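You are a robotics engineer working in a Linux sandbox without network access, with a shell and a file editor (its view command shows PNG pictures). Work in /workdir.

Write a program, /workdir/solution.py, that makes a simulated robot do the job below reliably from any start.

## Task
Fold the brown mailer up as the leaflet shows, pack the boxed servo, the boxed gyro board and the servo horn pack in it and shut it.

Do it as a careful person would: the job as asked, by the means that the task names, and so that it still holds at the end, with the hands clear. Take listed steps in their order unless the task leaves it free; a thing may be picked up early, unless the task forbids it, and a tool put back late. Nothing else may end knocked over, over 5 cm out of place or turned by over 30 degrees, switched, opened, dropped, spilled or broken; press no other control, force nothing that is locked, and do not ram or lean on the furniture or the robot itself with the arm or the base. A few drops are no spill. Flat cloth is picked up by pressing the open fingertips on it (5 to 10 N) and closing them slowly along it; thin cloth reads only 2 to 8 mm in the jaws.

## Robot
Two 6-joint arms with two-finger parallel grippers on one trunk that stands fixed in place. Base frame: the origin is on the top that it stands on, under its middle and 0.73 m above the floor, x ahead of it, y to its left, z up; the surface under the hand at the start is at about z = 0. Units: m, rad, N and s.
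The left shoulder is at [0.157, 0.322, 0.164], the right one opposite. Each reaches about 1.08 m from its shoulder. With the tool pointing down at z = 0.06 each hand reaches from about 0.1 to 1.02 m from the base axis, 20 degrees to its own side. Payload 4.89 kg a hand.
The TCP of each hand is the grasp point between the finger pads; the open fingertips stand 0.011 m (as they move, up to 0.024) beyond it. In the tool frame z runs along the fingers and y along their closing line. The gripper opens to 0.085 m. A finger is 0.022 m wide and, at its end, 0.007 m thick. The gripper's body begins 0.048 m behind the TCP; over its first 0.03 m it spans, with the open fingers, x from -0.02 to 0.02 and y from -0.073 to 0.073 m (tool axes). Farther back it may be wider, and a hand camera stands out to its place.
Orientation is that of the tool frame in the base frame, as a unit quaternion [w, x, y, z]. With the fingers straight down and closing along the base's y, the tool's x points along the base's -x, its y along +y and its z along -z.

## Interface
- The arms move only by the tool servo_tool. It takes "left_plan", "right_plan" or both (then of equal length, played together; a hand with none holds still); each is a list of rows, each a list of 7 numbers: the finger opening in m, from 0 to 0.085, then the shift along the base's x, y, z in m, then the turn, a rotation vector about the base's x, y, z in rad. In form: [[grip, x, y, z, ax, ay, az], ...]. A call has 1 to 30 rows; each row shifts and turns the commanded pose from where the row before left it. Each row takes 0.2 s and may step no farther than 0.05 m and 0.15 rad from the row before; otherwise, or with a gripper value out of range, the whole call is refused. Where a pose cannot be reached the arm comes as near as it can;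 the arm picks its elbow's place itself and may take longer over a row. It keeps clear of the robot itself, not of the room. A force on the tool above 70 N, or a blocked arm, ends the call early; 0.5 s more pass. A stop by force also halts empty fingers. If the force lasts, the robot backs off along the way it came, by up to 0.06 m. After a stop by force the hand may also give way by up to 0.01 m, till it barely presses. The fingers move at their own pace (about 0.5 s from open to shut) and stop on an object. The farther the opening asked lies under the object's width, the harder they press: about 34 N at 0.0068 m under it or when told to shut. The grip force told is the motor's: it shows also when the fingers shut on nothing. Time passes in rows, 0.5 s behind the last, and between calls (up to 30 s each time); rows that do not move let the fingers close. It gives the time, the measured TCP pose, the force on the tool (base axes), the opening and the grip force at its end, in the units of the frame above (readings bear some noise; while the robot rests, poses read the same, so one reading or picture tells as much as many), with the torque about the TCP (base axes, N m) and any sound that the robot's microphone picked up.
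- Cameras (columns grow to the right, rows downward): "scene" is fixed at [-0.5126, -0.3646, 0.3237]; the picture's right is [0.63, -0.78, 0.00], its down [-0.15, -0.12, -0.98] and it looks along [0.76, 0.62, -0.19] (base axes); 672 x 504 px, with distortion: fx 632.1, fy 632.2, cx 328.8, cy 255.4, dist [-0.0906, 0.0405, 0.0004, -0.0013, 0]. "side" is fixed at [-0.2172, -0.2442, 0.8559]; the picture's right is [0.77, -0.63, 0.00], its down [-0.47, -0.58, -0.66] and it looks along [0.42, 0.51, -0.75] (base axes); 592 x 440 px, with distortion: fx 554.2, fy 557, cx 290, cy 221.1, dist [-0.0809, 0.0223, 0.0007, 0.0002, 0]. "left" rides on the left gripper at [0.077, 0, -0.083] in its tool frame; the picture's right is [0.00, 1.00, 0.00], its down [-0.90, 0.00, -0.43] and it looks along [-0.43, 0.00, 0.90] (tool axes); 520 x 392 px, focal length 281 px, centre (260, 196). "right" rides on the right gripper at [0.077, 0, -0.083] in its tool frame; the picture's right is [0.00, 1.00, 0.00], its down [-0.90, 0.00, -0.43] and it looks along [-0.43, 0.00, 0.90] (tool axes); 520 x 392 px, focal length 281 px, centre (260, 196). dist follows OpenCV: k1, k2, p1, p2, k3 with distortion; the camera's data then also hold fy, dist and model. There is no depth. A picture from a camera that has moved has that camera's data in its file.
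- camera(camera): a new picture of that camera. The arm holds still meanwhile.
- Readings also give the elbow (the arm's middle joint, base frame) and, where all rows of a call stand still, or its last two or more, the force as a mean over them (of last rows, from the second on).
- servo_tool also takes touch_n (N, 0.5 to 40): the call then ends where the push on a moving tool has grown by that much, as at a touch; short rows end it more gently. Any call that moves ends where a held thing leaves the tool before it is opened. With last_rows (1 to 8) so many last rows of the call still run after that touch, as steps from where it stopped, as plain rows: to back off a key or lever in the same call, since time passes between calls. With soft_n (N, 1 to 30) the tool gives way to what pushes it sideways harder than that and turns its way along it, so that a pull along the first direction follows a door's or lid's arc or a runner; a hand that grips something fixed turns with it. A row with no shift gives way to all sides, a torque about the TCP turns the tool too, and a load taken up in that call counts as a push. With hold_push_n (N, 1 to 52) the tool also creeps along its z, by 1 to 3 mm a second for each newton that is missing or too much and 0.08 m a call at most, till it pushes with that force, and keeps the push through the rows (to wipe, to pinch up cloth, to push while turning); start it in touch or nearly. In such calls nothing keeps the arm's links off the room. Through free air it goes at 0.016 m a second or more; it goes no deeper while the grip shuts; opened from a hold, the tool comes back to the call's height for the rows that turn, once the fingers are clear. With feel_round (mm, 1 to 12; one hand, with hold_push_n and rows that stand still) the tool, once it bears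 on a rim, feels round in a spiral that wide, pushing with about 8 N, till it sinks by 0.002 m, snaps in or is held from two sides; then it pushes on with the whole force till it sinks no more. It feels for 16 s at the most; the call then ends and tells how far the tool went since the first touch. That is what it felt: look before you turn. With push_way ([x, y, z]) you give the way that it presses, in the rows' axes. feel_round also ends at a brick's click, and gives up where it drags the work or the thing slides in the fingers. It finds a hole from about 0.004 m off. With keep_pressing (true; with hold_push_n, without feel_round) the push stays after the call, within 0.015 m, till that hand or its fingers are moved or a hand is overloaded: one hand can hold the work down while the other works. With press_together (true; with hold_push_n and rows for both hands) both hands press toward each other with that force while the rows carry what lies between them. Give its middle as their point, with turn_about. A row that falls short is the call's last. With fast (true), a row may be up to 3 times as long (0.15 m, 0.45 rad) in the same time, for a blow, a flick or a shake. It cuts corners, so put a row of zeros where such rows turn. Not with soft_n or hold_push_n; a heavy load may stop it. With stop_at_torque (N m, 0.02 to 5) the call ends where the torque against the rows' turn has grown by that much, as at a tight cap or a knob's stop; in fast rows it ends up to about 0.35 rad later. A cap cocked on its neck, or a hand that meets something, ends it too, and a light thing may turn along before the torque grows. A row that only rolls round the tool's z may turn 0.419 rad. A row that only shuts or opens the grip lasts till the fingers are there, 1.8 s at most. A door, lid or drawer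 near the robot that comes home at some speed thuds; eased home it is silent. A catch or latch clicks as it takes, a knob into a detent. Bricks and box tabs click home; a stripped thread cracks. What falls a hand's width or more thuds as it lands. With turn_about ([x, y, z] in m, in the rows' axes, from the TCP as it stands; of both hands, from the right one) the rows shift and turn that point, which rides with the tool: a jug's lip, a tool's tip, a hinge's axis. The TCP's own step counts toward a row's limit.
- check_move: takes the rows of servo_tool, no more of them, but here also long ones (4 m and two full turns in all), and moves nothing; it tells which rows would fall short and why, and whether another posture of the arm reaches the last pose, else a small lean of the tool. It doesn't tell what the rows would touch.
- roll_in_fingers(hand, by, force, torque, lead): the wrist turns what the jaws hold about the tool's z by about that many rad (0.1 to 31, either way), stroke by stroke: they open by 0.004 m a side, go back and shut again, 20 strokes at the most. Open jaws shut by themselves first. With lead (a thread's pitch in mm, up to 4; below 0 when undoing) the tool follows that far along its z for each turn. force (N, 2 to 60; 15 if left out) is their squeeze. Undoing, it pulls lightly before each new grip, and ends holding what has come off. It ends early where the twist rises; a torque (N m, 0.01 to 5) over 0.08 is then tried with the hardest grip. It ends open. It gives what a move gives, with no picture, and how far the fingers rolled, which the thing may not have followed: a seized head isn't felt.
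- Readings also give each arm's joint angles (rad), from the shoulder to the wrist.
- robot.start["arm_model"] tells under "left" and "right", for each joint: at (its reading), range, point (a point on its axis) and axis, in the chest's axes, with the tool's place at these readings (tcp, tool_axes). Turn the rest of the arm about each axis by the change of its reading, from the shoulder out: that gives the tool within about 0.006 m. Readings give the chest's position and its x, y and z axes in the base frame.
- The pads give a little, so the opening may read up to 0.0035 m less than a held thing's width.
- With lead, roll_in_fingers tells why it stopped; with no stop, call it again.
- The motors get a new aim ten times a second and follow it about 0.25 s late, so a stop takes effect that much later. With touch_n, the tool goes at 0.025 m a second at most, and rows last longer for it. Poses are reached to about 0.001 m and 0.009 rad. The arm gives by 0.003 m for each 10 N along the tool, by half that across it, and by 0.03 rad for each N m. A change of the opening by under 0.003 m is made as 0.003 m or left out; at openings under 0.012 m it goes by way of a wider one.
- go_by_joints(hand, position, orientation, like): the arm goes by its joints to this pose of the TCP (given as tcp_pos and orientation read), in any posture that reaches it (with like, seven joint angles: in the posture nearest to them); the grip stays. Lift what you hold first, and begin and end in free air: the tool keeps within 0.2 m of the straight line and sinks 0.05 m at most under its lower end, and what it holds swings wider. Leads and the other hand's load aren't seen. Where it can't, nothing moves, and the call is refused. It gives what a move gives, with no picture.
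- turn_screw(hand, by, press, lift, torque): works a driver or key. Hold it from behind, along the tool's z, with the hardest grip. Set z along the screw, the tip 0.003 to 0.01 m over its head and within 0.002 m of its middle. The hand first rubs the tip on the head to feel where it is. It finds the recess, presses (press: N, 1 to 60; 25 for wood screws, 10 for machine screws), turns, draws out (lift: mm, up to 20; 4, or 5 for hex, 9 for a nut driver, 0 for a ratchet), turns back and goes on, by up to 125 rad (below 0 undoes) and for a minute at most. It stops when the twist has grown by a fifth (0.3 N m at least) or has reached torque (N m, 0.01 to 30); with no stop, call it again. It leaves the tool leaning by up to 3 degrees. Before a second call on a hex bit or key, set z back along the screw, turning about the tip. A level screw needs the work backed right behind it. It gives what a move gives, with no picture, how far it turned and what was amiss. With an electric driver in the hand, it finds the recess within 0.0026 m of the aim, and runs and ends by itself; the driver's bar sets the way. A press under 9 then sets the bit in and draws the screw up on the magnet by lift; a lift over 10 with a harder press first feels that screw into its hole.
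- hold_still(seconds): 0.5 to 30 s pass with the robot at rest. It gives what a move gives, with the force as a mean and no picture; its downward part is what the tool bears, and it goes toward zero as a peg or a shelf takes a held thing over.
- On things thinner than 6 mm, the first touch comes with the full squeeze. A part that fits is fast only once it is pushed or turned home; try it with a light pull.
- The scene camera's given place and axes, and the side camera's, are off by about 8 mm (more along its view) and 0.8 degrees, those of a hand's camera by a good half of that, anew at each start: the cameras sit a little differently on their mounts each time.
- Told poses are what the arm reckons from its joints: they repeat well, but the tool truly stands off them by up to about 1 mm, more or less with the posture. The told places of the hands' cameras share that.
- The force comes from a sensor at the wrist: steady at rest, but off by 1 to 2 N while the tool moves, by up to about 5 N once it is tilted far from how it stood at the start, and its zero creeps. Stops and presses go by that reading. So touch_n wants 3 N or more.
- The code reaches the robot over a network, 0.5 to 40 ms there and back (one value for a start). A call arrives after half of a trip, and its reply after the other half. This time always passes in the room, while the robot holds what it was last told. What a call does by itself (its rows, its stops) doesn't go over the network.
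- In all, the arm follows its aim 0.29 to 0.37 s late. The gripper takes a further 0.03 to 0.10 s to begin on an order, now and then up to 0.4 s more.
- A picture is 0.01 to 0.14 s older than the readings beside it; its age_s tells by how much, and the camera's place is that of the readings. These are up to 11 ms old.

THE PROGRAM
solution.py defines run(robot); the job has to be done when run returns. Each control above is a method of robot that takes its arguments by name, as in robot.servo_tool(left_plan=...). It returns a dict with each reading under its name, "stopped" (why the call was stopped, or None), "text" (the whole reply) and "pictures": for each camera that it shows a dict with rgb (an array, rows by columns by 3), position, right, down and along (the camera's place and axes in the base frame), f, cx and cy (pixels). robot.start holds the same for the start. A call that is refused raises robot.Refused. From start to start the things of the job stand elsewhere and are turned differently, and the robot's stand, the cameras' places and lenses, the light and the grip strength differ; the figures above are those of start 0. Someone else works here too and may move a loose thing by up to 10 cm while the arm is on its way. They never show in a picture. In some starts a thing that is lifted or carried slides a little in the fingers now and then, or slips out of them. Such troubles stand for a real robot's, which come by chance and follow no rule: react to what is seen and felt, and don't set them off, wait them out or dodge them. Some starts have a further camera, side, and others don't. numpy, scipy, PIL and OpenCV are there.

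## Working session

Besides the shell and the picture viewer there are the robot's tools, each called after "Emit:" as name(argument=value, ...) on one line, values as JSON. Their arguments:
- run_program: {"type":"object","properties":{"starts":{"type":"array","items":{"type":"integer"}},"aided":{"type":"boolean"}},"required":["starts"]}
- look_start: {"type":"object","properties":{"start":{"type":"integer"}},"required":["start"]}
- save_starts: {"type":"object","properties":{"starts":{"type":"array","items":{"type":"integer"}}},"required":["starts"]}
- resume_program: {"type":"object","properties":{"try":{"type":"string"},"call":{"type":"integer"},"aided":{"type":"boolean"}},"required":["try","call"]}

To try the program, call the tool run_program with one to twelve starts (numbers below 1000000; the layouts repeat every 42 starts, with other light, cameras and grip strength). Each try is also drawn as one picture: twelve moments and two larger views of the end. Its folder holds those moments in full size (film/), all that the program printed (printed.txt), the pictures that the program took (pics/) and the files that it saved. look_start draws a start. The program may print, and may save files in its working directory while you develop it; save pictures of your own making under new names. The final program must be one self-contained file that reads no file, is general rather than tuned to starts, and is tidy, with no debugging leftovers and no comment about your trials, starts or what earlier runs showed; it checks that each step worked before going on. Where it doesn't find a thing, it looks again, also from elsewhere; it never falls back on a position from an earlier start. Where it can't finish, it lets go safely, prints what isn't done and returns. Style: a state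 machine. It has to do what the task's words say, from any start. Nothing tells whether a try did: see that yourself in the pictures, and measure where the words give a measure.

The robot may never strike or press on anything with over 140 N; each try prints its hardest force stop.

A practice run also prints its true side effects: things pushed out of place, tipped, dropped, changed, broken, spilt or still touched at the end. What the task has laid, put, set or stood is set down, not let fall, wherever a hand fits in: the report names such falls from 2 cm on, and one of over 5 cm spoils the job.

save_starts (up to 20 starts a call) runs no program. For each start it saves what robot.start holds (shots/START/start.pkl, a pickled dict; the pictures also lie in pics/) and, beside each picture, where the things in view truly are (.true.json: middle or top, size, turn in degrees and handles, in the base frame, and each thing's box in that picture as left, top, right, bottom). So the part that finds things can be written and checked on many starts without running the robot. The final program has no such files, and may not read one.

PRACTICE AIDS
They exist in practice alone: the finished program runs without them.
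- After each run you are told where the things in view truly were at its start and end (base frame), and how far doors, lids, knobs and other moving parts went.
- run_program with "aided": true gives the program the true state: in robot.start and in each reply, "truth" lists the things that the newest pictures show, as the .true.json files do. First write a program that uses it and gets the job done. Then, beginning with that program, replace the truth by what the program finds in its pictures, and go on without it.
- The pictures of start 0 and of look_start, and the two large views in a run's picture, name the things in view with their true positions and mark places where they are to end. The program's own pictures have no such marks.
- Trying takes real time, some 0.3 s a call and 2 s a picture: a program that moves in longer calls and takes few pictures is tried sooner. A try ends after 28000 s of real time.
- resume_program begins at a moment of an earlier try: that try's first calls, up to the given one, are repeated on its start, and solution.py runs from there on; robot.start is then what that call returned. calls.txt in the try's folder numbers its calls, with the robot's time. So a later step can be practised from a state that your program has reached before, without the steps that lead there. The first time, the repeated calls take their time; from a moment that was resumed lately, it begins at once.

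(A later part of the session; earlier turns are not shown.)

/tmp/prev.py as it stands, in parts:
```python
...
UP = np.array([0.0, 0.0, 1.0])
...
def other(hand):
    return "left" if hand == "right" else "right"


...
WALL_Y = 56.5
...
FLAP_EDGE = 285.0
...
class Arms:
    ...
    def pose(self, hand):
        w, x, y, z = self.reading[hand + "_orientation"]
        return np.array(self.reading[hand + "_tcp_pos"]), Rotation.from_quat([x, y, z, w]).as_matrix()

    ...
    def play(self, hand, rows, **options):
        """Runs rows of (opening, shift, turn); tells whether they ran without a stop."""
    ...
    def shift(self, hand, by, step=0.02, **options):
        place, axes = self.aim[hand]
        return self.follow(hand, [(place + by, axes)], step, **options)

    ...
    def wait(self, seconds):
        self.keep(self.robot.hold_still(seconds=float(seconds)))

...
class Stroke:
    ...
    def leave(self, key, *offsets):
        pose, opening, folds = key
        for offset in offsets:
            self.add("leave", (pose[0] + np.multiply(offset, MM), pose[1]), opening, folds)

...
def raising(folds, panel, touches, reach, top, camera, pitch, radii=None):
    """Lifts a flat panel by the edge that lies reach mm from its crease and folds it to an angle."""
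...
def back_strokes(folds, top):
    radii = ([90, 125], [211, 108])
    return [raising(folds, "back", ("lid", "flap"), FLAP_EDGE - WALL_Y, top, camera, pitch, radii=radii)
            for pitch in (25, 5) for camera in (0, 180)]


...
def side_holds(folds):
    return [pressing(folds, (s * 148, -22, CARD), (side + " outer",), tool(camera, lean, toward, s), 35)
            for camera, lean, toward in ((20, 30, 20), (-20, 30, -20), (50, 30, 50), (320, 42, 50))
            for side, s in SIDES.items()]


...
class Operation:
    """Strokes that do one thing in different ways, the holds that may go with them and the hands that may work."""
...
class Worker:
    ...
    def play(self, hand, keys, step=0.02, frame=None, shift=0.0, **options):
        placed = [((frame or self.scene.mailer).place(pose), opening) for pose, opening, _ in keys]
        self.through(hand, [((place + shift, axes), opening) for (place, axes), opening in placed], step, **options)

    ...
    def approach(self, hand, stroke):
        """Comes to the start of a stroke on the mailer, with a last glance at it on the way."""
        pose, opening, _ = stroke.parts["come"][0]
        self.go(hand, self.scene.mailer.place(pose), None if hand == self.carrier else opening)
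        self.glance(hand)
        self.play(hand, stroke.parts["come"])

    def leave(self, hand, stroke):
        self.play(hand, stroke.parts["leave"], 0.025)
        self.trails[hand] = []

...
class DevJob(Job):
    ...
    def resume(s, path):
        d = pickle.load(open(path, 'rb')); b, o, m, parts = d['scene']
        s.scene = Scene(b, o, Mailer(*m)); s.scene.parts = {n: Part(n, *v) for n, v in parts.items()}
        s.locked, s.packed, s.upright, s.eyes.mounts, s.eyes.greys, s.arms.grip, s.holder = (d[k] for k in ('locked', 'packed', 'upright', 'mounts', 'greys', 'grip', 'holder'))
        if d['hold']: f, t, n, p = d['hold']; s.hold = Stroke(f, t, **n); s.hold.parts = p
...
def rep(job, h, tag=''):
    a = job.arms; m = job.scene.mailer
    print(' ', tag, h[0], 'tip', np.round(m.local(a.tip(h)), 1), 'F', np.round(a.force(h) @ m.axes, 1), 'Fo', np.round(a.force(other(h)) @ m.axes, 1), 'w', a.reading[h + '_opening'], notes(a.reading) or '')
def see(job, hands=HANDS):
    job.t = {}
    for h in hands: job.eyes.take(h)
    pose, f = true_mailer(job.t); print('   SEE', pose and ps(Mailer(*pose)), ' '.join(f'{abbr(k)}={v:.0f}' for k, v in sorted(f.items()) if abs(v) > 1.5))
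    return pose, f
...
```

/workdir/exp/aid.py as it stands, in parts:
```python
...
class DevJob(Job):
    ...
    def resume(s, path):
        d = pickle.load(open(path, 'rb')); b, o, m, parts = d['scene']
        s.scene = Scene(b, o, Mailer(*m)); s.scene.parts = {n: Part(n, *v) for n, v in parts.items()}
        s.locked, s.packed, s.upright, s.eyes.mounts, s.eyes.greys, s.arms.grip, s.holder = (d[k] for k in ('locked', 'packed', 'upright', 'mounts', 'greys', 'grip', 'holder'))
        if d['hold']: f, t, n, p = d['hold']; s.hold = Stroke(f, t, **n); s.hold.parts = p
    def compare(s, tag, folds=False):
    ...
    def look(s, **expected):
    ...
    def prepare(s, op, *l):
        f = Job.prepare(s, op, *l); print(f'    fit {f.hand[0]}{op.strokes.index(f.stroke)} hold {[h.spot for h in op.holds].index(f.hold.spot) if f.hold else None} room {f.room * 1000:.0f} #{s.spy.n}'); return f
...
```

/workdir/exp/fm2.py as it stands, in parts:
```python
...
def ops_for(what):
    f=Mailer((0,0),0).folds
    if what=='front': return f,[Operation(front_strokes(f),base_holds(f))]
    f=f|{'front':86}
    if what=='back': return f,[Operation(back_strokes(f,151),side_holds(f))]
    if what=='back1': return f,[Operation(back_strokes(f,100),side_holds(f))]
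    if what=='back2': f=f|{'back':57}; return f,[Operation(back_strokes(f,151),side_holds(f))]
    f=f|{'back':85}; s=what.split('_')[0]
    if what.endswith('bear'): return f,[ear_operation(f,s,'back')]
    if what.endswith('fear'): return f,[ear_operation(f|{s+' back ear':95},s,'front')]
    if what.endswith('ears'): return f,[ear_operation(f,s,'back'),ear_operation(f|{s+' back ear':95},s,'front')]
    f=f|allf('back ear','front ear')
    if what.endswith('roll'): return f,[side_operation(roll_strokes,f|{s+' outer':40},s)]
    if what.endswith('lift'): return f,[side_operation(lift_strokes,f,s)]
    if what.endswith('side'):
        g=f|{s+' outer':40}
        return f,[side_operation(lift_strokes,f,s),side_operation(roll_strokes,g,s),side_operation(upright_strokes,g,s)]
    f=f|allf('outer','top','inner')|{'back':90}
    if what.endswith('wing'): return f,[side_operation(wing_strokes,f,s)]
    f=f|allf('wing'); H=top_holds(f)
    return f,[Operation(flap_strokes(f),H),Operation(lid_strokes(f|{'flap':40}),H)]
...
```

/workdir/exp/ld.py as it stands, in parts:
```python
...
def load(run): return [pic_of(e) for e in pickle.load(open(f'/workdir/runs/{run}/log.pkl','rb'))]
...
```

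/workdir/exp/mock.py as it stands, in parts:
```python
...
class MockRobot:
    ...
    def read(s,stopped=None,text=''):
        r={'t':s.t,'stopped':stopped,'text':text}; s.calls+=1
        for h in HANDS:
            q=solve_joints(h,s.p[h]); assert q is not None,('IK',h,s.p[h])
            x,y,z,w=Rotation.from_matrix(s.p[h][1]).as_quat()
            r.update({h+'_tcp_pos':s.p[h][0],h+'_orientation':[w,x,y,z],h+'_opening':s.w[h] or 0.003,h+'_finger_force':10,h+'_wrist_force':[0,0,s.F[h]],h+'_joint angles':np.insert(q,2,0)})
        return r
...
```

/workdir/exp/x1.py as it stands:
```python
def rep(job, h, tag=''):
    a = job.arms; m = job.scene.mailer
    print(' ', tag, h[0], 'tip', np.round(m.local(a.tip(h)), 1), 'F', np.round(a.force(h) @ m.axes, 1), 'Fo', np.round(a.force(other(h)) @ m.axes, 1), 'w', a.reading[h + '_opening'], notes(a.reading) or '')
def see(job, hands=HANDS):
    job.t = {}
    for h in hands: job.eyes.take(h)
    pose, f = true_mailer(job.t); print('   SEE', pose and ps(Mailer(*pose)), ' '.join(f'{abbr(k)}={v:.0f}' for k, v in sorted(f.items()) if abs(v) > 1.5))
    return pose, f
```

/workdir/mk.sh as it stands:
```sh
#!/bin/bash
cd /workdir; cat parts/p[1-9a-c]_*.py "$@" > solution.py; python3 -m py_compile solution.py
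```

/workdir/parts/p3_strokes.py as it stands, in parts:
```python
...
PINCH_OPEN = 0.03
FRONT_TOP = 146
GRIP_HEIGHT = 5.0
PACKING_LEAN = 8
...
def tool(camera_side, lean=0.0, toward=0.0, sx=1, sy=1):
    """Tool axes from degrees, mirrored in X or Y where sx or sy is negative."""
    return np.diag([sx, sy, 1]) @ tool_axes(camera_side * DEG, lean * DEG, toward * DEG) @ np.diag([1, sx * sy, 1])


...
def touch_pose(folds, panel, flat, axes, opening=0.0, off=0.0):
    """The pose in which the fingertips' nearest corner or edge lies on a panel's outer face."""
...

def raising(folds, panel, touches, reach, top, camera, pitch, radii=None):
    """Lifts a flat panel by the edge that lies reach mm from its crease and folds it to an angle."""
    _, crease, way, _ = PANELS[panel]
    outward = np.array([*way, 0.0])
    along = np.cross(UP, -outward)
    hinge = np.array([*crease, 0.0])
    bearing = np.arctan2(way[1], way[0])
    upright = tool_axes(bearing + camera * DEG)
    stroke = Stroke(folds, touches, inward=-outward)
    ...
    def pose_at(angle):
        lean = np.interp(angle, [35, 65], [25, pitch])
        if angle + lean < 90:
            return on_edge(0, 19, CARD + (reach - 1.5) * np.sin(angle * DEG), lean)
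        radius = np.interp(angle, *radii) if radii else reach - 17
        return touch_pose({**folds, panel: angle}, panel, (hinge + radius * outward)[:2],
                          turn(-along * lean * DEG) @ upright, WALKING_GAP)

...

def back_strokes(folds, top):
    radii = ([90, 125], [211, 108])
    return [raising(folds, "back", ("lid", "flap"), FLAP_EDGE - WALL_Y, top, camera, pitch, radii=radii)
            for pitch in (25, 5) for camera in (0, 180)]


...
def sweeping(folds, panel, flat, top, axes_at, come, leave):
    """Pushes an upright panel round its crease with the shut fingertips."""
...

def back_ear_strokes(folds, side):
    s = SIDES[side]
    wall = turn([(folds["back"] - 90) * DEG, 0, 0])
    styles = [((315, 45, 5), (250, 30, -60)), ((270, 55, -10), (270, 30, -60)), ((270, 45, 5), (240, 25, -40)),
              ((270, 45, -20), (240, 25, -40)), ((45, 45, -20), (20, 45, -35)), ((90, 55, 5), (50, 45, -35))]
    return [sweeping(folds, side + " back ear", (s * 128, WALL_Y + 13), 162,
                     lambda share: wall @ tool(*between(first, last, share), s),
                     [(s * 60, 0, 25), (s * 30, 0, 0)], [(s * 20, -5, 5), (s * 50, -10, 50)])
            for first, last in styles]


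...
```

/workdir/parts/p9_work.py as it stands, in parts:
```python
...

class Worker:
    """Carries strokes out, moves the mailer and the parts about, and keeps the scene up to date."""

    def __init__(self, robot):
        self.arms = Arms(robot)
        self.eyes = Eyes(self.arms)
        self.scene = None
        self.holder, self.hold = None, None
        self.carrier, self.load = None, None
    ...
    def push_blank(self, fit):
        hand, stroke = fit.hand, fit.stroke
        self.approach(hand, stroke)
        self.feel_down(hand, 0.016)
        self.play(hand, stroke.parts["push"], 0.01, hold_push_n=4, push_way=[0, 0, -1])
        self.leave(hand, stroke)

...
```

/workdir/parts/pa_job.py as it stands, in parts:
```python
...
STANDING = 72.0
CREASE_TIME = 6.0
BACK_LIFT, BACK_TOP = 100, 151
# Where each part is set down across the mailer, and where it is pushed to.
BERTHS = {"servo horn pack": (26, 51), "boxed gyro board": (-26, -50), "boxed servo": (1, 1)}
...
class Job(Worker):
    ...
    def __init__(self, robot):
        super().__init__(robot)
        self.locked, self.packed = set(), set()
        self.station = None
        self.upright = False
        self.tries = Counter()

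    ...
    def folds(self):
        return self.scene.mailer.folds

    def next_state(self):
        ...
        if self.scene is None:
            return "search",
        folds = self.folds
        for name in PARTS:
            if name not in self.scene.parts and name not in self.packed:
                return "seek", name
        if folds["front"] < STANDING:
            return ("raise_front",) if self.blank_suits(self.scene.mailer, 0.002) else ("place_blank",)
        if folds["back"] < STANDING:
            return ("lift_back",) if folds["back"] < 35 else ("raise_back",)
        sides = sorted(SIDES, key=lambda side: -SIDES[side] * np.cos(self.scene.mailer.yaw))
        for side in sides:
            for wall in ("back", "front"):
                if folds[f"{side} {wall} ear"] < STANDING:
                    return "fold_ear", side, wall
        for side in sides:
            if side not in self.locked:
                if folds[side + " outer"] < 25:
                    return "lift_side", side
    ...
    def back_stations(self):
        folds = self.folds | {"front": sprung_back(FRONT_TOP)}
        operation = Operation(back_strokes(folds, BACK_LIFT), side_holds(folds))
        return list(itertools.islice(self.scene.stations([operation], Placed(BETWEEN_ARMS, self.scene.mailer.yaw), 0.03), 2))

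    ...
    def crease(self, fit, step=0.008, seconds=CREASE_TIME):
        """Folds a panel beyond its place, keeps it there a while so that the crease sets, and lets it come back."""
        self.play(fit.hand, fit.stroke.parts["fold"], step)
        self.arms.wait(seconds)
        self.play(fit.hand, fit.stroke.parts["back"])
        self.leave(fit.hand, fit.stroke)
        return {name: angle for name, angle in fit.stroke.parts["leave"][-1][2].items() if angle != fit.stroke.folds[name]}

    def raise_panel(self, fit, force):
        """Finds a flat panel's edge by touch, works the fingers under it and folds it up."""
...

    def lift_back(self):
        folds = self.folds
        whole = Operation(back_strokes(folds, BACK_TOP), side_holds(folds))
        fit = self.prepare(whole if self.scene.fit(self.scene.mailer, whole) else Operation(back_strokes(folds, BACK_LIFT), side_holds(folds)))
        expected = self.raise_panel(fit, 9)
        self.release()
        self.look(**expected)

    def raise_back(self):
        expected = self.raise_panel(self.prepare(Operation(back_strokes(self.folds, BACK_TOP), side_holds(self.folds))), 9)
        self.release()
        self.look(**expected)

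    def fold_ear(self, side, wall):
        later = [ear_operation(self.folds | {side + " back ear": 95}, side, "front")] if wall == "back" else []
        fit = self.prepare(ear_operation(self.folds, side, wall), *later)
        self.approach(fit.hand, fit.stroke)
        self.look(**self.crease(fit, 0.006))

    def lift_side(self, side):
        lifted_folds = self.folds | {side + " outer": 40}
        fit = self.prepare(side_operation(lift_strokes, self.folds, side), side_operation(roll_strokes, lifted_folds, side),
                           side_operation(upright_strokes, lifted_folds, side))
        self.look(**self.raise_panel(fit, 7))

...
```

```bash
cd /workdir && cat > exp/x2.py <<'E'
def run(robot):
    job = DevJob(robot); job.resume('/workdir/runs/047_start0/state_0209.pkl'); a = job.arms; h = 'right'; a.grip['left'] = 0.0
    f = job.folds; print(f['back']); st = back_strokes(f, 151)[2]
    job.holder, job.hold = 'left', side_holds(f)[2]; rep(job, 'left')
    job.approach(h, st); keys = st.parts['fold']
    for k in range(0, len(keys), 2):
        job.play(h, keys[k:k + 2], 0.008); rep(job, h, round(keys[k:k + 2][-1][2]['back'])); see(job, ('left',))
E
cp solution.py /tmp/prev.py; ./mk.sh exp/aid.py exp/x1.py exp/x2.py
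```

```text
(no output)
```

Emit:
resume_program(try="047_start0", call=215, aided=true)

```text
start 0: the program ran to its end; ended at 680 s after 26 calls; force stops 3, the hardest at 70 N; side effects: pk mailer lid is still touched; pk mailer left roll is still touched; picture: runs/050_start0/film.png
truly, at the start (base frame, m): brown mailer middle [0.103, 0.221, 0.002], turned -86.0 degrees; boxed servo middle [0.214, 0.443, 0.01], turned -48.0 degrees; brown mailer inside top [0.107, 0.222, 0.003], turned -86.0 degrees; boxed gyro board middle [0.368, -0.091, 0.009], turned -116.0 degrees; servo horn pack middle [0.261, 0.004, 0.009], turned 141.0 degrees; mailer leaflet middle [0.506, 0.22, 0.133], turned -92.0 degrees; brown mailer right lid wing middle [0.285, 0.129, 0.002], turned to 0.0 degrees (shut 90.0, open 0.0); brown mailer tuck flap middle [0.36, 0.24, 0.002], turned to -0.0 degrees (shut 90.0, open 0.0); brown mailer lid middle [0.277, 0.234, 0.002], turned to -0.0 degrees (shut 90.0, open 0.0); brown mailer right back ear middle [0.198, 0.113, 0.002], turned to 0.0 degrees (shut 90.0, open 0.0); door lever middle [0.772, 0.762, 0.291], turned to -0.0 degrees (shut 0.0, open 40.0); brown mailer back wall middle [0.191, 0.228, 0.002], turned to -0.0 degrees (shut 90.0, open 0.0); light switch rocker middle [0.733, 0.35, 0.463], turned to 7.0 degrees (shut -7.0, open 7.0); brown mailer left lid wing middle [0.27, 0.339, 0.002], turned to 0.0 degrees (shut 90.0, open 0.0); brown mailer right wall top middle [0.115, 0.062, 0.002], turned to 0.0 degrees (shut 90.0, open 0.0); brown mailer right inner wall middle [0.117, 0.028, 0.002], turned to 0.0 degrees (shut 90.0, open 0.0)
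truly, at the end (base frame, m): brown mailer middle [0.199, -0.158, 0.002], turned -136.0 degrees; boxed servo middle [0.214, 0.443, 0.01], turned -48.0 degrees; boxed gyro board middle [0.519, -0.599, 0.009], turned -117.0 degrees; servo horn pack middle [0.361, -0.64, 0.009], turned 141.0 degrees; brown mailer lid middle [0.179, -0.138, 0.061], turned to 58.4 degrees (shut 90.0, open 0.0); brown mailer left wall top middle [0.314, -0.048, 0.001], turned to 0.1 degrees (shut 90.0, open 0.0); brown mailer left inner wall middle [0.339, -0.024, 0.002], turned to 0.3 degrees (shut 90.0, open 0.0); brown mailer left outer wall middle [0.289, -0.072, 0.001], turned to -0.1 degrees (shut 90.0, open 0.0); brown mailer left front ear middle [0.237, -0.032, 0.031], turned to -1.0 degrees (shut 90.0, open 0.0); brown mailer front wall middle [0.154, -0.111, 0.032], turned to 74.8 degrees (shut 90.0, open 0.0); brown mailer left lid wing middle [0.255, -0.065, 0.061], turned to 0.1 degrees (shut 90.0, open 0.0); brown mailer left back ear middle [0.311, -0.109, 0.028], turned to 0.1 degrees (shut 90.0, open 0.0); brown mailer tuck flap middle [0.122, -0.079, 0.066], turned to 1.2 degrees (shut 90.0, open 0.0); brown mailer back wall middle [0.227, -0.188, 0.03], turned to 117.6 degrees (shut 90.0, open 0.0); brown mailer right lid wing middle [0.103, -0.211, 0.061], turned to 0.0 degrees (shut 90.0, open 0.0); brown mailer right front ear middle [0.071, -0.191, 0.031], turned to -1.0 degrees (shut 90.0, open 0.0)
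truly, parts that move: brown mailer right lid wing turns from 90 (shut) to 0 (open) degrees: 0 at the start, 0 to 0 on the way, 0 at the end; brown mailer tuck flap turns from 90 (shut) to 0 (open) degrees: -0 at the start, -0 to 4.4 on the way, 1.2 at the end; brown mailer lid turns from 90 (shut) to 0 (open) degrees: -0 at the start, -0 to 68.8 on the way, 58.4 at the end; brown mailer right back ear turns from 90 (shut) to 0 (open) degrees: 0 at the start, 0 to 0.2 on the way, 0.1 at the end; door lever turns from 0 (shut) to 40 (open) degrees: -0 at the start, -0 to -0 on the way, -0 at the end; brown mailer back wall turns from 90 (shut) to 0 (open) degrees: -0 at the start, -0.1 to 117.6 on the way, 117.6 at the end; light switch rocker turns from -7 (shut) to 7 (open) degrees: 7 at the start, 7 to 7 on the way, 7 at the end; brown mailer left lid wing turns from 90 (shut) to 0 (open) degrees: 0 at the start, 0 to 0.1 on the way, 0.1 at the end
48.4
   l tip [-150.4  -17.9    7.5] F [-0.4 -9.5 34.1] Fo [0.4 0.7 0.9] w 0.0 
  55 r tip [ -0.  195.8 167.5] F [1.1 0.2 1. ] Fo [-0.1 -8.6 33.8] w 0.0499 
   SEE (0.198,-0.158,224.0) back=54 front=82
  65 r tip [  0.5 166.2 188.2] F [0.3 1.1 0.8] Fo [-0.3 -8.6 33.9] w 0.0499 
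   SEE (0.198,-0.158,224.0) back=63 front=82 lid=2
  74 r tip [ -0.3 132.2 200.9] F [1.1 0.7 1.4] Fo [-0.5 -8.4 33.6] w 0.0499 
   SEE (0.198,-0.158,224.0) back=71 front=82 lid=3
  84 r tip [  0.5 101.1 208.5] F [0.3 1.1 1.1] Fo [-0.3 -8.3 33.8] w 0.0499 
   SEE (0.198,-0.158,224.0) back=78 front=82 lid=4
  93 r tip [ -0.2  57.  201. ] F [1.2 1.1 2.2] Fo [-0.5 -8.3 33.5] w 0.0499 
   SEE (0.198,-0.158,224.0) back=90 front=82 lid=5
  103 r tip [ -0.1  29.9 168.9] F [1.  0.9 2. ] Fo [-0.2 -8.2 33.5] w 0.0499 
   SEE (0.198,-0.158,224.0) back=99 front=82 lid=6
  113 r tip [ -0.5  12.4 135.4] F [ 1.6 -1.2  4.8] Fo [-0.3 -6.2 33.6] w 0.0499 
   SEE (0.199,-0.158,224.0) back=68 front=82 lid=68
  122 r tip [ -0.4   6.3 100.5] F [0.4 0.2 3.7] Fo [-0.3 -6.1 33.6] w 0.0499 
   SEE (0.199,-0.158,224.0) back=85 front=82 lid=66
  132 r tip [-0.4 -3.7 82.2] F [0.4 0.4 2.9] Fo [-0.3 -6.2 33.7] w 0.0499 
   SEE (0.199,-0.158,224.0) back=96 front=82 lid=69
  141 r tip [ -0.2 -16.4  69.7] F [0.6 0.2 2.9] Fo [-0.2 -6.  33.5] w 0.0499 
   SEE (0.199,-0.158,224.0) back=106 front=82 lid=68
  151 r tip [ -1.4 -28.6  62.3] F [ 2.3 -6.7 22.9] Fo [-0.6 -6.  33.8] w 0.0516 
   SEE (0.199,-0.158,224.0) back=118 front=75 lid=58
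```

```bash
cd /workdir && cat > exp/x2.py <<'E'
def run(robot):
    job = DevJob(robot); job.resume('/workdir/runs/047_start0/state_0209.pkl'); a = job.arms; h = 'right'; a.grip['left'] = 0.0
    f = job.folds; st = raising(f, "back", ("lid", "flap"), FLAP_EDGE - WALL_Y, 151, 0, 5)
    job.holder, job.hold = 'left', side_holds(f)[2]
    job.approach(h, st); keys = st.parts['fold']; job.play(h, keys[:8], 0.008)
    for k in range(8, len(keys), 2):
        job.play(h, keys[k:k + 2], 0.008); rep(job, h, round(keys[k:k + 2][-1][2]['back'])); see(job, ('left',))
    a.wait(6); job.play(h, st.parts['back']); job.leave(h, st); see(job)
E
./mk.sh exp/aid.py exp/x1.py exp/x2.py
```

```text
(no output)
```

Emit:
resume_program(try="047_start0", call=215, aided=true)

```text
start 0: the program ran to its end; ended at 691 s after 24 calls; force stops 0; side effects: pk mailer left roll is still touched; picture: runs/051_start0/film.png
truly, at the start (base frame, m): brown mailer middle [0.103, 0.221, 0.002], turned -86.0 degrees; boxed servo middle [0.214, 0.443, 0.01], turned -48.0 degrees; brown mailer inside top [0.107, 0.222, 0.003], turned -86.0 degrees; boxed gyro board middle [0.368, -0.091, 0.009], turned -116.0 degrees; servo horn pack middle [0.261, 0.004, 0.009], turned 141.0 degrees; mailer leaflet middle [0.506, 0.22, 0.133], turned -92.0 degrees; brown mailer right lid wing middle [0.285, 0.129, 0.002], turned to 0.0 degrees (shut 90.0, open 0.0); brown mailer tuck flap middle [0.36, 0.24, 0.002], turned to -0.0 degrees (shut 90.0, open 0.0); brown mailer lid middle [0.277, 0.234, 0.002], turned to -0.0 degrees (shut 90.0, open 0.0); brown mailer right back ear middle [0.198, 0.113, 0.002], turned to 0.0 degrees (shut 90.0, open 0.0); door lever middle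 [0.772, 0.762, 0.291], turned to -0.0 degrees (shut 0.0, open 40.0); brown mailer back wall middle [0.191, 0.228, 0.002], turned to -0.0 degrees (shut 90.0, open 0.0); light switch rocker middle [0.733, 0.35, 0.463], turned to 7.0 degrees (shut -7.0, open 7.0); brown mailer left lid wing middle [0.27, 0.339, 0.002], turned to 0.0 degrees (shut 90.0, open 0.0); brown mailer right wall top middle [0.115, 0.062, 0.002], turned to 0.0 degrees (shut 90.0, open 0.0); brown mailer right inner wall middle [0.117, 0.028, 0.002], turned to 0.0 degrees (shut 90.0, open 0.0)
truly, at the end (base frame, m): brown mailer middle [0.199, -0.158, 0.002], turned -136.0 degrees; boxed servo middle [0.214, 0.443, 0.01], turned -48.0 degrees; brown mailer inside top [0.201, -0.161, 0.003], turned -136.0 degrees; boxed gyro board middle [0.519, -0.599, 0.009], turned -117.0 degrees; servo horn pack middle [0.361, -0.64, 0.009], turned 141.0 degrees; brown mailer left wall top middle [0.314, -0.048, 0.001], turned to 0.1 degrees (shut 90.0, open 0.0); brown mailer left inner wall middle [0.339, -0.024, 0.002], turned to 0.4 degrees (shut 90.0, open 0.0); brown mailer left outer wall middle [0.289, -0.072, 0.002], turned to -0.1 degrees (shut 90.0, open 0.0); brown mailer left front ear middle [0.24, -0.035, 0.031], turned to -1.0 degrees (shut 90.0, open 0.0); brown mailer left back ear middle [0.324, -0.124, 0.031], turned to -1.2 degrees (shut 90.0, open 0.0); brown mailer tuck flap middle [0.25, -0.212, 0.201], turned to 1.5 degrees (shut 90.0, open 0.0); brown mailer left lid wing middle [0.323, -0.136, 0.119], turned to 0.1 degrees (shut 90.0, open 0.0); brown mailer front wall middle [0.157, -0.114, 0.032], turned to 82.4 degrees (shut 90.0, open 0.0); brown mailer lid middle [0.247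, -0.209, 0.119], turned to 6.1 degrees (shut 90.0, open 0.0); brown mailer back wall middle [0.241, -0.203, 0.033], turned to 80.5 degrees (shut 90.0, open 0.0); brown mailer right lid wing middle [0.171, -0.282, 0.119], turned to 0.0 degrees (shut 90.0, open 0.0)
truly, parts that move: brown mailer right lid wing turns from 90 (shut) to 0 (open) degrees: 0 at the start, 0 to 0 on the way, 0 at the end; brown mailer tuck flap turns from 90 (shut) to 0 (open) degrees: -0 at the start, -0 to 3.1 on the way, 1.5 at the end; brown mailer lid turns from 90 (shut) to 0 (open) degrees: -0 at the start, -0 to 17.1 on the way, 6.1 at the end; brown mailer right back ear turns from 90 (shut) to 0 (open) degrees: 0 at the start, 0 to 0 on the way, 0 at the end; door lever turns from 0 (shut) to 40 (open) degrees: -0 at the start, -0 to -0 on the way, -0 at the end; brown mailer back wall turns from 90 (shut) to 0 (open) degrees: -0 at the start, -0 to 127.2 on the way, 80.5 at the end; light switch rocker turns from -7 (shut) to 7 (open) degrees: 7 at the start, 7 to 7 on the way, 7 at the end; brown mailer left lid wing turns from 90 (shut) to 0 (open) degrees: 0 at the start, 0 to 0.1 on the way, 0.1 at the end
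  93 r tip [  0.5  55.8 211.7] F [0.7 1.4 1. ] Fo [-0.  -8.6 34.3] w 0.0499 
   SEE (0.198,-0.158,224.0) back=90 front=82 lid=5
  103 r tip [  0.5  20.8 206.4] F [0.8 1.  1. ] Fo [-0.2 -8.3 34.1] w 0.0499 
   SEE (0.198,-0.158,224.0) back=98 front=82 lid=6
  113 r tip [  0.2 -12.5 196.5] F [0.1 1.  0.9] Fo [-0.2 -8.6 34.4] w 0.0499 
   SEE (0.198,-0.158,224.0) back=108 front=82 lid=6
  122 r tip [  0.5 -44.3 180. ] F [0.4 0.6 1.7] Fo [-0.4 -8.6 34.7] w 0.0499 
   SEE (0.198,-0.158,224.0) back=118 front=82 lid=6
  132 r tip [  0.6 -73.1 159.5] F [0.5 1.1 1.4] Fo [-0.2 -8.  34.2] w 0.0499 
   SEE (0.199,-0.158,224.0) back=127 front=82 lid=6
  141 r tip [  1.  -97.2 133.2] F [0.2 1.3 2. ] Fo [-0.1 -8.2 34.1] w 0.0499 
   SEE (0.199,-0.158,224.0) front=82 lid=9
  151 r tip [   0.7 -116.7  104.5] F [-0.2  1.   2.6] Fo [-0.1 -7.6 34.1] w 0.0499 
   SEE (0.199,-0.158,224.0) flap=3 front=82 LBE=-4 lid=17
   SEE (0.199,-0.158,224.0) back=80 front=82 lid=6
```

```bash
cd /workdir && grep -l "upright_strokes(" runs/0[23]*/solution.py runs/04[0-6]*/solution.py | tr '\n' ' '; grep -n "upright" exp/*.py | cut -c1-220 | head; for r in runs/03[3-9]* runs/04[0-4]*; do echo "$r: $(grep -o 'back=[0-9.]*' $r/printed.txt | tr '\n' ' ' | cut -c1-200)"; done
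```

```text
runs/032_start23/solution.py runs/033_start23/solution.py runs/034_start23/solution.py runs/035_start23/solution.py runs/036_start23/solution.py runs/037_start23/solution.py runs/038_start23/solution.py runs/039_start23/solution.py runs/040_start23/solution.py runs/041_start23/solution.py runs/042_start23/solution.py runs/043_start23/solution.py runs/044_start19/solution.py runs/044_start31/solution.py runs/044_start32/solution.py runs/044_start47/solution.py runs/045_start19/solution.py runs/045_start31/solution.py runs/045_start32/solution.py runs/045_start47/solution.py runs/046_start25/solution.py exp/aid.py:45:                         locked=s.locked, packed=s.packed, upright=s.upright, mounts=s.eyes.mounts, greys=s.eyes.greys, grip=s.arms.grip, holder=s.holder,
exp/aid.py:54:        s.locked, s.packed, s.upright, s.eyes.mounts, s.eyes.greys, s.arms.grip, s.holder = (d[k] for k in ('locked', 'packed', 'upright', 'mounts', 'greys', 'grip', 'holder'))
exp/fm.py:17:        return [(g,roll_strokes(g,s),front_holds(g,s)),(f,lift_strokes(f,s),front_holds(f,s)),(g,upright_strokes(g,s),front_holds(g,s))]
exp/fm2.py:21:        return f,[side_operation(lift_strokes,f,s),side_operation(roll_strokes,g,s),side_operation(upright_strokes,g,s)]
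runs/033_start23: back=86.3 back=86.3 back=86.3 back=86.2 back=86.2 back=86.2 back=86.2 back=86.2 back=86.2 back=86.1 back=86.1 
runs/034_start23: back=86.1 back=86.1 back=85.0 back=84.9 back=82.5 
runs/035_start23: back=86.1 back=86.1 back=86.1 back=86.1 back=86.1 back=86.1 back=87.8 back=88.0 back=88.0 back=88.0 back=88.0 back=88.1 back=88.1 back=88.1 
runs/036_start23: back=85.6 back=85.9 back=86.1 back=86.1 back=86.1 back=86.1 back=86.0 back=86.0 back=87.8 back=88.0 back=88.0 
runs/037_start23: back=88.0 back=88.2 back=89.0 back=89.0 back=89.0 back=89.0 back=90.3 back=90.1 
runs/038_start23: back=89.1 back=89.1 back=89.1 back=89.1 back=89.1 back=89.1 back=89.1 back=90.1 back=90.2 
runs/039_start23: back=89.1 back=89.1 back=89.1 back=89.1 back=89.1 back=89.2 back=89.2 back=91.2 back=91.2 back=90.2 back=89.9 back=91.2 back=90.5 
runs/040_start23: back=90.5 back=90.5 back=90.5 back=91.2 back=91.2 back=91.2 back=90.9 back=90.9 back=90.8 back=90.7 back=90.7 back=90.6 
runs/041_start23: back=91.2 back=91.2 back=91.2 back=91.2 back=91.2 back=91.2 back=90.8 back=90.8 back=90.8 back=91.2 back=91.2 back=91.2 
runs/042_start23: back=91.2 back=91.2 back=91.2 back=91.2 back=90.3 back=90.0 back=90.1 back=90.1 back=90.3 back=90.9 back=91.1 back=91.2 back=91.2 back=91.2 back=91.2 back=91.2 back=91.2 back=91.2 back=91.2 back=91.2 
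runs/043_start23: back=88.4 back=87.7 back=89.0 back=90.2 back=91.2 back=91.2 back=88.7 back=88.0 back=88.6 back=88.7 back=89.1 back=90.7 back=90.7 back=90.7 back=90.8 back=90.8 back=90.7 back=90.7 
runs/044_start19: 
runs/044_start31: 
runs/044_start32: 
runs/044_start47: 
```

```bash
cd /workdir && for r in runs/02[6-9]* runs/03[0-2]*; do echo "$r: $(grep -o 'back=[0-9.]*' $r/printed.txt | tr '\n' ' ' | cut -c1-200)"; done; cut -c1-200 runs/032_start23/printed.txt | head -30
```

```text
runs/026_start23: back=77.8 back=82.7 back=75.9 back=74.3 back=74.3 back=74.3 back=74.3 
runs/027_start23: back=74.3 back=74.2 back=74.2 back=74.2 back=74.2 back=74.2 back=74.1 back=74.1 back=74.1 back=74.5 back=74.5 back=75.0 back=75.9 back=76.7 
runs/028_start23: back=74.1 back=74.1 back=74.2 back=74.4 back=74.5 back=74.7 back=74.8 back=74.8 back=74.9 back=74.7 back=75.7 back=76.0 back=76.1 
runs/029_start23: back=143.7 back=143.8 back=84.9 back=141.7 back=143.6 back=144.3 back=145.7 back=147.4 back=88.5 
runs/030_start23: back=88.5 back=85.2 back=81.4 back=80.3 back=80.0 back=79.8 back=79.7 back=79.7 back=79.6 back=79.6 back=79.5 back=79.5 back=80.1 back=80.8 back=81.0 back=81.2 back=81.6 back=82.2 back=82.3 back=82.3 
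runs/031_start23: back=81.6 back=81.7 back=81.8 back=81.9 back=82.0 back=82.0 back=82.0 back=82.3 back=82.3 back=82.3 back=82.1 
runs/032_start23: back=79.6 back=92.4 back=87.7 back=87.2 back=85.7 back=85.6 back=85.6 back=85.9 back=86.2 back=86.3 back=86.3 back=86.3 back=86.2 back=86.2 
SEE  ([0.279, -0.088, 0.002], -100.0) 0 back=79.6 front=89.9 LFE=93.4 RBE=-13.6
fit 20 left (0, 0)
  pushed l tip [-100.3   59.7  132. ] F [-0.1  0.4  0.3] Fo [ 0.5 -0.5  0.1] w 0.0 t 424.5 
SEE  ([0.278, -0.088, 0.002], -100.0) 0 back=92.4 LBE=92.2 lid=2.4
SEE  ([0.279, -0.089, 0.002], -100.0) 0 back=87.7 LBE=92.2 lid=2.4 RBE=-13.6
SEE  ([0.279, -0.089, 0.002], -100.0) 0 back=87.2 LFE=93.4 lid=2.3 RBE=-13.6
fit 13 left (0, 0)
  fold 6 l tip [-117.9   -3.7  112.1] F [-2.1  0.2 -0.3] Fo [ 1.5 -0.3  0.5] w 0.0501 t 444.4 
SEE  ([0.279, -0.089, 0.002], -100.0) 0 back=85.7 LBE=92.2 LFE=93.4 LI=6.9 LO=90.5 LT=8.1
  fold 10 l tip [-91.1  -3.5  80.6] F [-0.2  0.3  3.1] Fo [-0.4  0.2 -0.4] w 0.0501 t 446.8 
SEE  ([0.279, -0.089, 0.002], -100.0) 0 back=85.6 LBE=92.2 LFE=93.4 LI=13.1 LO=90.5 LT=55.5 lid=2.2
  fold None l tip [-85.8  -3.8  65.3] F [-1.1  0.7  2.1] Fo [ 1.7 -0.7  0.2] w 0.0501 t 448.1 
SEE  ([0.278, -0.089, 0.002], -100.0) 0 back=85.6 LBE=92.2 LFE=93.4 LI=10.8 LO=90.5 LT=83.6 lid=2.2
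  shut 2 l tip [-74.1  -3.3  50.4] F [-0.9  0.6  3.5] Fo [1.3 0.  0.1] w 0.0412 t 450.3 
SEE  ([0.279, -0.089, 0.002], -100.0) 0 back=85.9 LBE=92.3 LFE=94.3 LI=17.0 LO=90.5 LT=97.5 lid=2.1 RBE=-13.6
  shut 4 l tip [-78.9  -3.5  38.7] F [-0.   1.3  2.9] Fo [-1.1 -0.8  2.7] w 0.032 t 453.1 
SEE  ([0.278, -0.089, 0.002], -100.0) 0 back=86.2 LFE=93.6 LI=38.8 LO=90.4 LT=98.9 lid=2.0 RBE=-13.6
  shut 6 l tip [-83.7  -3.6  33. ] F [0.2 0.6 2.7] Fo [1.  0.1 0.4] w 0.022 t 455.9 
SEE  ([0.278, -0.089, 0.002], -100.0) 0 back=86.3 LFE=92.9 LI=58.7 LO=90.4 LT=98.9 lid=2.0 RBE=-13.6
  shut 9 l tip [-86.9  -3.6  33.3] F [5.1 0.3 8.5] Fo [-3.3 -1.   1.6] w 0.0185 t 458.0 
SEE  ([0.278, -0.088, 0.002], -100.0) 0 back=86.3 LFE=89.5 LI=73.5 LO=89.0 LT=90.4 lid=2.0 RBE=-13.6
  squeezed l tip [-87.   -3.7  33.4] F [ 4.1 -0.1  9. ] Fo [-3.  -0.7  0.8] w 0.0185 t 459.6 
SEE  ([0.278, -0.088, 0.002], -100.0) 0 back=86.3 LFE=89.5 LI=74.9 LO=89.0 LT=89.4 lid=2.0 RBE=-13.6
  loose l tip [-86.8  -3.9  33.7] F [-1.1  0.2  0.3] Fo [ 1.3 -0.6  0.6] w 0.0175 t 462.3 
SEE  ([0.278, -0.089, 0.002], -100.0) 0 back=86.2 LFE=89.5 LI=78.7 LO=89.0 LT=86.7 lid=2.0 RBE=-13.6
  open l tip [-86.8  -3.8  34.8] F [1.  0.5 1.1] Fo [-0.4 -0.2  0.7] w 0.0304 t 464.1 
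SEE  ([0.278, -0.089, 0.002], -100.0) 0 back=86.2 LFE=89.4 LI=67.6 LO=88.4 LT=86.1 lid=2.0 RBE=-13.6
```

```bash
cd /workdir && export OMP_NUM_THREADS=1 && python3 - <<'E'
s=open('parts/p3_strokes.py').read()
s=s.replace("def raising(folds, panel, touches, reach, top, camera, pitch, radii=None):","def raising(folds, panel, touches, reach, top, camera, pitch):")
s=s.replace('''        radius = np.interp(angle, *radii) if radii else reach - 17
        return touch_pose({**folds, panel: angle}, panel, (hinge + radius * outward)[:2],
''','''        return touch_pose({**folds, panel: angle}, panel, (hinge + (reach - 17) * outward)[:2],
''')
s=s.replace('''def back_strokes(folds, top):
    radii = ([90, 125], [211, 108])
    return [raising(folds, "back", ("lid", "flap"), FLAP_EDGE - WALL_Y, top, camera, pitch, radii=radii)
            for pitch in (25, 5) for camera in (0, 180)]
''','''def back_strokes(folds, top=BACK_LIFT):
    return [raising(folds, "back", ("lid", "flap"), FLAP_EDGE - WALL_Y, top, camera, pitch)
            for pitch in (25, 5) for camera in (0, 180)]
''')
s=s.replace("FRONT_TOP = 146\n","FRONT_TOP, BACK_LIFT, BACK_TOP = 146, 132, 153\n")
s=s.replace('''def back_ear_strokes(folds, side):''','''def back_press_strokes(folds):
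    """Folds the raised back wall far forward, close to its crease, so that the lid's own crease takes no load."""
    start = folds["back"]

    def axes_at(angle, camera, last, toward):
        lean = np.interp(angle, [start, 125], [115 - start + 6 * (camera != 90), last])
        return tool(camera, lean, toward)

    return [sweeping(folds, "back", (0, WALL_Y + 50), BACK_TOP, lambda share: axes_at(share * BACK_TOP, *style),
                     [(0, 50, 45)], [(0, 15, 5), (0, 55, 45)])
            for style in ((90, 20, 90), (90, 0, 90), (0, 20, 90), (180, 20, 90), (0, 0, 90), (180, 0, 90))]


def back_ear_strokes(folds, side):''')
open('parts/p3_strokes.py','w').write(s)
s=open('parts/pa_job.py').read()
s=s.replace("BACK_LIFT, BACK_TOP = 100, 151\n","")
open('parts/pa_job.py','w').write(s)
s=open('exp/fm2.py').read()
a=s.index("    if what=='back':"); b=s.index("    f=f|{'back':85}")
s=s[:a]+"""    if what.startswith('lift'): return f,[Operation(back_strokes(f,int(what[4:])),side_holds(f))]
    if what.startswith('press'): f=f|{'back':int(what[5:])}; return f,[Operation(back_press_strokes(f),side_holds(f))]
"""+s[b:]
open('exp/fm2.py','w').write(s)
E
./mk.sh; cat exp/chk.py; timeout 570 python3 exp/cnt.py 32 23 lift100 lift132 press72 v
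```

```text
import sys,time; sys.path[:0]=['/workdir','/workdir/exp']
from fm2 import *
O=Mailer((0,0),0)
def show(tag,sts):
    for k,st in enumerate(sts):
        o=f'{tag}{k} '
        for name,keys in st.parts.items():
            o+=f" {name}: all {min(card_room(O,f,place_hand(p,w)) for p,w,f in keys)*1000:.0f} others {min(card_room(O,f,place_hand(p,w),st.touches) for p,w,f in keys)*1000:.0f} z {min((lambda b:(b[:,2]-b[:,3]).min())(place_hand(p,w)) for p,w,f in keys)*1000:.0f};"
        print(o)
if __name__=='__main__':
    for w in sys.argv[1:]:
        for op in ops_for(w)[1]: show(w,op.strokes)
32 lift100: 16 r180:6@0.49,-0.25 r135:3@0.51,-0.36 l0:2@0.16,-0.24 r225:2@0.18,-0.16 [{0: 13, 2: 1, 1: 2}]
32 lift132: 7 r180:3@0.48,-0.28 r135:3@0.51,-0.36 r225:1@0.20,-0.20 [{1: 1, 0: 6}]
32 press72: 24 l0:8@0.32,-0.32 r270:4@0.22,-0.20 l315:3@0.23,-0.20 r315:3@0.37,-0.41 [{4: 2, 0: 18, 2: 2, 3: 2}]
23 lift100: 29 l0:9@0.22,-0.21 r180:9@0.22,0.21 r225:6@0.19,0.16 l315:5@0.18,-0.20 [{0: 29}]
23 lift132: 11 l0:4@0.24,-0.17 r180:4@0.24,0.17 r225:2@0.20,0.04 l315:1@0.20,-0.12 [{0: 11}]
23 press72: 153 l315:28@0.25,0.03 r225:28@0.25,-0.03 r270:26@0.24,-0.11 l270:25@0.24,0.11 [{2: 48, 0: 97, 4: 6, 1: 2}]
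```

```bash
cd /workdir && export OMP_NUM_THREADS=1 && python3 exp/chk.py press72; python3 - <<'E'
s=open('/workdir/parts/pa_job.py').read()
a=s.index("    def lift_back(self):"); b=s.index("    def fold_ear(")
s=s[:a]+'''    def raise_back(self):
        """Raises the back wall by the flap's edge; where the arms lack room to do it at once, in two goes."""
        folds = self.folds
        operation = Operation(back_strokes(folds, BACK_LIFT), side_holds(folds))
        if folds["back"] < 30 and not self.scene.fit(self.scene.mailer, operation):
            operation = Operation(back_strokes(folds, FIRST_LIFT), side_holds(folds))
        expected = self.raise_panel(self.prepare(operation), 9)
        self.look(**expected, lid=2.0)

    def press_back(self):
        fit = self.prepare(Operation(back_press_strokes(self.folds), side_holds(self.folds)))
        self.approach(fit.hand, fit.stroke)
        self.look(**self.crease(fit, 0.006))
        self.pressed = True

'''+s[b:]
s=s.replace('''        if folds["back"] < STANDING:
            return ("lift_back",) if folds["back"] < 35 else ("raise_back",)
''','''        if folds["back"] < 62:
            return "raise_back",
        if not self.pressed:
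            return "press_back",
''')
s=s.replace("self.upright = False","self.pressed = self.upright = False")
s=s.replace("back_strokes(folds, BACK_LIFT), side_holds(folds))\n        return list","back_strokes(folds, FIRST_LIFT), side_holds(folds))\n        return list")
open('/workdir/parts/pa_job.py','w').write(s)
s=open('/workdir/parts/p3_strokes.py').read()
s=s.replace("FRONT_TOP, BACK_LIFT, BACK_TOP = 146, 132, 153","FRONT_TOP, FIRST_LIFT, BACK_LIFT, BACK_TOP = 146, 95, 132, 153").replace("def back_strokes(folds, top=BACK_LIFT):","def back_strokes(folds, top):")
open('/workdir/parts/p3_strokes.py','w').write(s)
s=open('/workdir/parts/p9_work.py').read()
s=s.replace('''        self.play(hand, stroke.parts["push"], 0.01, hold_push_n=4, push_way=[0, 0, -1])
''','''        keys = stroke.parts["push"]
        table = self.arms.pose(hand)[0][2] - keys[0][0][0][2]
        self.arms.shift(hand, SKIMMING * UP)
        self.play(hand, keys, 0.01, shift=(table + SKIMMING) * UP)
''')
s=s.replace("class Worker:","SKIMMING = 0.001\n\n\nclass Worker:")
open('/workdir/parts/p9_work.py','w').write(s)
s=open('/workdir/exp/aid.py').read()
s=s.replace("upright=s.upright,","upright=s.upright, pressed=s.pressed,").replace("        if d['hold']:","        s.pressed = d.get('pressed', False)\n        if d['hold']:")
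open('/workdir/exp/aid.py','w').write(s)
E
cat > exp/x2.py <<'E'
def run(robot):
    job = DevJob(robot); job.resume('/workdir/runs/047_start0/state_0209.pkl'); a = job.arms; h = 'right'; a.grip['left'] = 0.0
    f = job.folds; st = back_strokes(f, 132)[2]
    job.holder, job.hold = 'left', side_holds(f)[2]
    job.approach(h, st); job.play(h, st.parts['fold'], 0.008); see(job, ('left',))
    a.wait(6); job.play(h, st.parts['back']); job.leave(h, st); job.folds.update(see(job)[1])
    fit = job.prepare(Operation(back_press_strokes(job.folds), side_holds(job.folds))); h, st = fit.hand, fit.stroke
    job.approach(h, st); keys = st.parts['fold']; rep(job, h, 'come'); see(job)
    for k in range(0, len(keys), 2):
        job.play(h, keys[k:k + 2], 0.006); rep(job, h, round(keys[k:k + 2][-1][2]['back'])); see(job, (other(h),))
    a.wait(6); job.play(h, st.parts['back']); job.leave(h, st); see(job)
E
./mk.sh exp/aid.py exp/x1.py exp/x2.py
```

```text
press720  come: all 12 others 15 z 32; fold: all 3 others 7 z 20; back: all 4 others 10 z 25; leave: all 23 others 23 z 45;
press721  come: all 12 others 15 z 32; fold: all 4 others 7 z 26; back: all 4 others 8 z 31; leave: all 23 others 23 z 46;
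press722  come: all 7 others 7 z 37; fold: all -2 others -2 z 22; back: all 3 others 10 z 27; leave: all 22 others 23 z 48;
press723  come: all 7 others 7 z 37; fold: all -2 others -2 z 22; back: all 3 others 10 z 27; leave: all 22 others 23 z 48;
press724  come: all 7 others 7 z 37; fold: all -2 others -2 z 26; back: all 1 others 1 z 31; leave: all 22 others 23 z 50;
press725  come: all 7 others 7 z 37; fold: all -2 others -2 z 26; back: all 1 others 1 z 31; leave: all 22 others 23 z 50;
```

Emit:
resume_program(try="047_start0", call=215, aided=true)

```text
start 0: the program ran to its end; ended at 754 s after 50 calls; force stops 0; side effects: pk mailer left side is still touched; pk mailer left roll is still touched; picture: runs/052_start0/film.png
truly, at the start (base frame, m): brown mailer middle [0.103, 0.221, 0.002], turned -86.0 degrees; boxed servo middle [0.214, 0.443, 0.01], turned -48.0 degrees; brown mailer inside top [0.107, 0.222, 0.003], turned -86.0 degrees; boxed gyro board middle [0.368, -0.091, 0.009], turned -116.0 degrees; servo horn pack middle [0.261, 0.004, 0.009], turned 141.0 degrees; mailer leaflet middle [0.506, 0.22, 0.133], turned -92.0 degrees; brown mailer right lid wing middle [0.285, 0.129, 0.002], turned to 0.0 degrees (shut 90.0, open 0.0); brown mailer tuck flap middle [0.36, 0.24, 0.002], turned to -0.0 degrees (shut 90.0, open 0.0); brown mailer lid middle [0.277, 0.234, 0.002], turned to -0.0 degrees (shut 90.0, open 0.0); brown mailer right back ear middle [0.198, 0.113, 0.002], turned to 0.0 degrees (shut 90.0, open 0.0); door lever middle [0.772, 0.762, 0.291], turned to -0.0 degrees (shut 0.0, open 40.0); brown mailer back wall middle [0.191, 0.228, 0.002], turned to -0.0 degrees (shut 90.0, open 0.0); light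 switch rocker middle [0.733, 0.35, 0.463], turned to 7.0 degrees (shut -7.0, open 7.0); brown mailer left lid wing middle [0.27, 0.339, 0.002], turned to 0.0 degrees (shut 90.0, open 0.0); brown mailer right wall top middle [0.115, 0.062, 0.002], turned to 0.0 degrees (shut 90.0, open 0.0); brown mailer right inner wall middle [0.117, 0.028, 0.002], turned to 0.0 degrees (shut 90.0, open 0.0)
truly, at the end (base frame, m): brown mailer middle [0.197, -0.162, 0.002], turned -121.0 degrees; boxed servo middle [0.214, 0.443, 0.01], turned -48.0 degrees; brown mailer left wall top middle [0.279, -0.025, 0.001], turned to 0.9 degrees (shut 90.0, open 0.0); brown mailer left inner wall middle [0.297, 0.005, 0.002], turned to 0.3 degrees (shut 90.0, open 0.0); brown mailer left outer wall middle [0.261, -0.055, 0.001], turned to -0.2 degrees (shut 90.0, open 0.0); brown mailer left front ear middle [0.204, -0.032, 0.031], turned to -1.0 degrees (shut 90.0, open 0.0); brown mailer lid middle [0.252, -0.195, 0.119], turned to 0.4 degrees (shut 90.0, open 0.0); brown mailer left back ear middle [0.31, -0.096, 0.031], turned to -11.0 degrees (shut 90.0, open 0.0); brown mailer back wall middle [0.247, -0.192, 0.033], turned to 86.1 degrees (shut 90.0, open 0.0); brown mailer tuck flap middle [0.255, -0.197, 0.202], turned to 1.3 degrees (shut 90.0, open 0.0); brown mailer left lid wing middle [0.306, -0.105, 0.12], turned to 0.1 degrees (shut 90.0, open 0.0); brown mailer right lid wing middle [0.197, -0.285, 0.12], turned to 0.0 degrees (shut 90.0, open 0.0); brown mailer right back ear middle [0.192, -0.293, 0.031], turned to -11.0 degrees (shut 90.0, open 0.0); brown mailer front wall middle [0.145, -0.131, 0.032], turned to 82.4 degrees (shut 90.0, open 0.0); brown mailer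 right outer wall middle [0.132, -0.269, 0.002], turned to 0.0 degrees (shut 90.0, open 0.0); brown mailer right wall top middle [0.114, -0.299, 0.002], turned to -0.0 degrees (shut 90.0, open 0.0)
truly, parts that move: brown mailer right lid wing turns from 90 (shut) to 0 (open) degrees: 0 at the start, 0 to 0 on the way, 0 at the end; brown mailer tuck flap turns from 90 (shut) to 0 (open) degrees: -0 at the start, -0 to 1.4 on the way, 1.3 at the end; brown mailer lid turns from 90 (shut) to 0 (open) degrees: -0 at the start, -0 to 6.5 on the way, 0.4 at the end; brown mailer right back ear turns from 90 (shut) to 0 (open) degrees: 0 at the start, -26.5 to 0.1 on the way, -11 at the end; door lever turns from 0 (shut) to 40 (open) degrees: -0 at the start, -0 to -0 on the way, -0 at the end; brown mailer back wall turns from 90 (shut) to 0 (open) degrees: -0 at the start, -0 to 147.4 on the way, 86.1 at the end; light switch rocker turns from -7 (shut) to 7 (open) degrees: 7 at the start, 7 to 7 on the way, 7 at the end; brown mailer left lid wing turns from 90 (shut) to 0 (open) degrees: 0 at the start, 0 to 0.1 on the way, 0.1 at the end
   SEE (0.198,-0.158,224.0) back=127 front=82 lid=6
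   SEE (0.199,-0.158,224.0) back=71 front=82
    glance (0.198,-0.159,224.0) err -2.7,-2.4,-0.0  
    carried to (0.200,-0.160,240.0) #21
    glance (0.199,-0.163,240.0) err -3.0,3.6,0.9  
    CHEAT
    fit r0 hold 0 room 14 #27
  come r tip [ 0.6 90.9 38. ] F [ 1.9 -0.9  1.2] Fo [ -1.3 -10.4  34. ] w 0.0 
   SEE (0.199,-0.163,240.0) back=67 front=82
  78 r tip [ 0.5 75.9 43.4] F [ 2.2 -0.1  1.1] Fo [ -1.4 -10.4  34.4] w 0.0 
   SEE (0.199,-0.163,240.0) back=79 front=82
  93 r tip [ 0.5 64.4 45.6] F [1.7 0.6 0.9] Fo [ -1.  -10.   33.8] w 0.0 
   SEE (0.199,-0.163,240.0) back=93 front=82
  108 r tip [ 0.2 52.6 45.1] F [2.2 1.8 1. ] Fo [ -1.5 -10.4  34.1] w 0.0 
   SEE (0.199,-0.163,240.0) back=108 front=82
  123 r tip [ 0.4 41.4 41.2] F [1.2 1.9 1.9] Fo [-1.1 -9.9 33.8] w 0.0 
   SEE (0.199,-0.163,240.0) back=122 front=82
  138 r tip [ 0.3 31.3 34. ] F [0.9 3.9 4.4] Fo [-1.1 -9.7 33.8] w 0.0 
   SEE (0.199,-0.163,240.0) back=136 front=82 LBE=-2
  153 r tip [ 0.  25.1 29.3] F [ 4.6  9.6 17.9] Fo [-1.6 -9.5 33.9] w 0.0 
   SEE (0.197,-0.162,239.0) back=143 front=82 LBE=-11 RBE=-10
   SEE (0.197,-0.162,239.0) back=86 front=82 LBE=-11 RBE=-11
```

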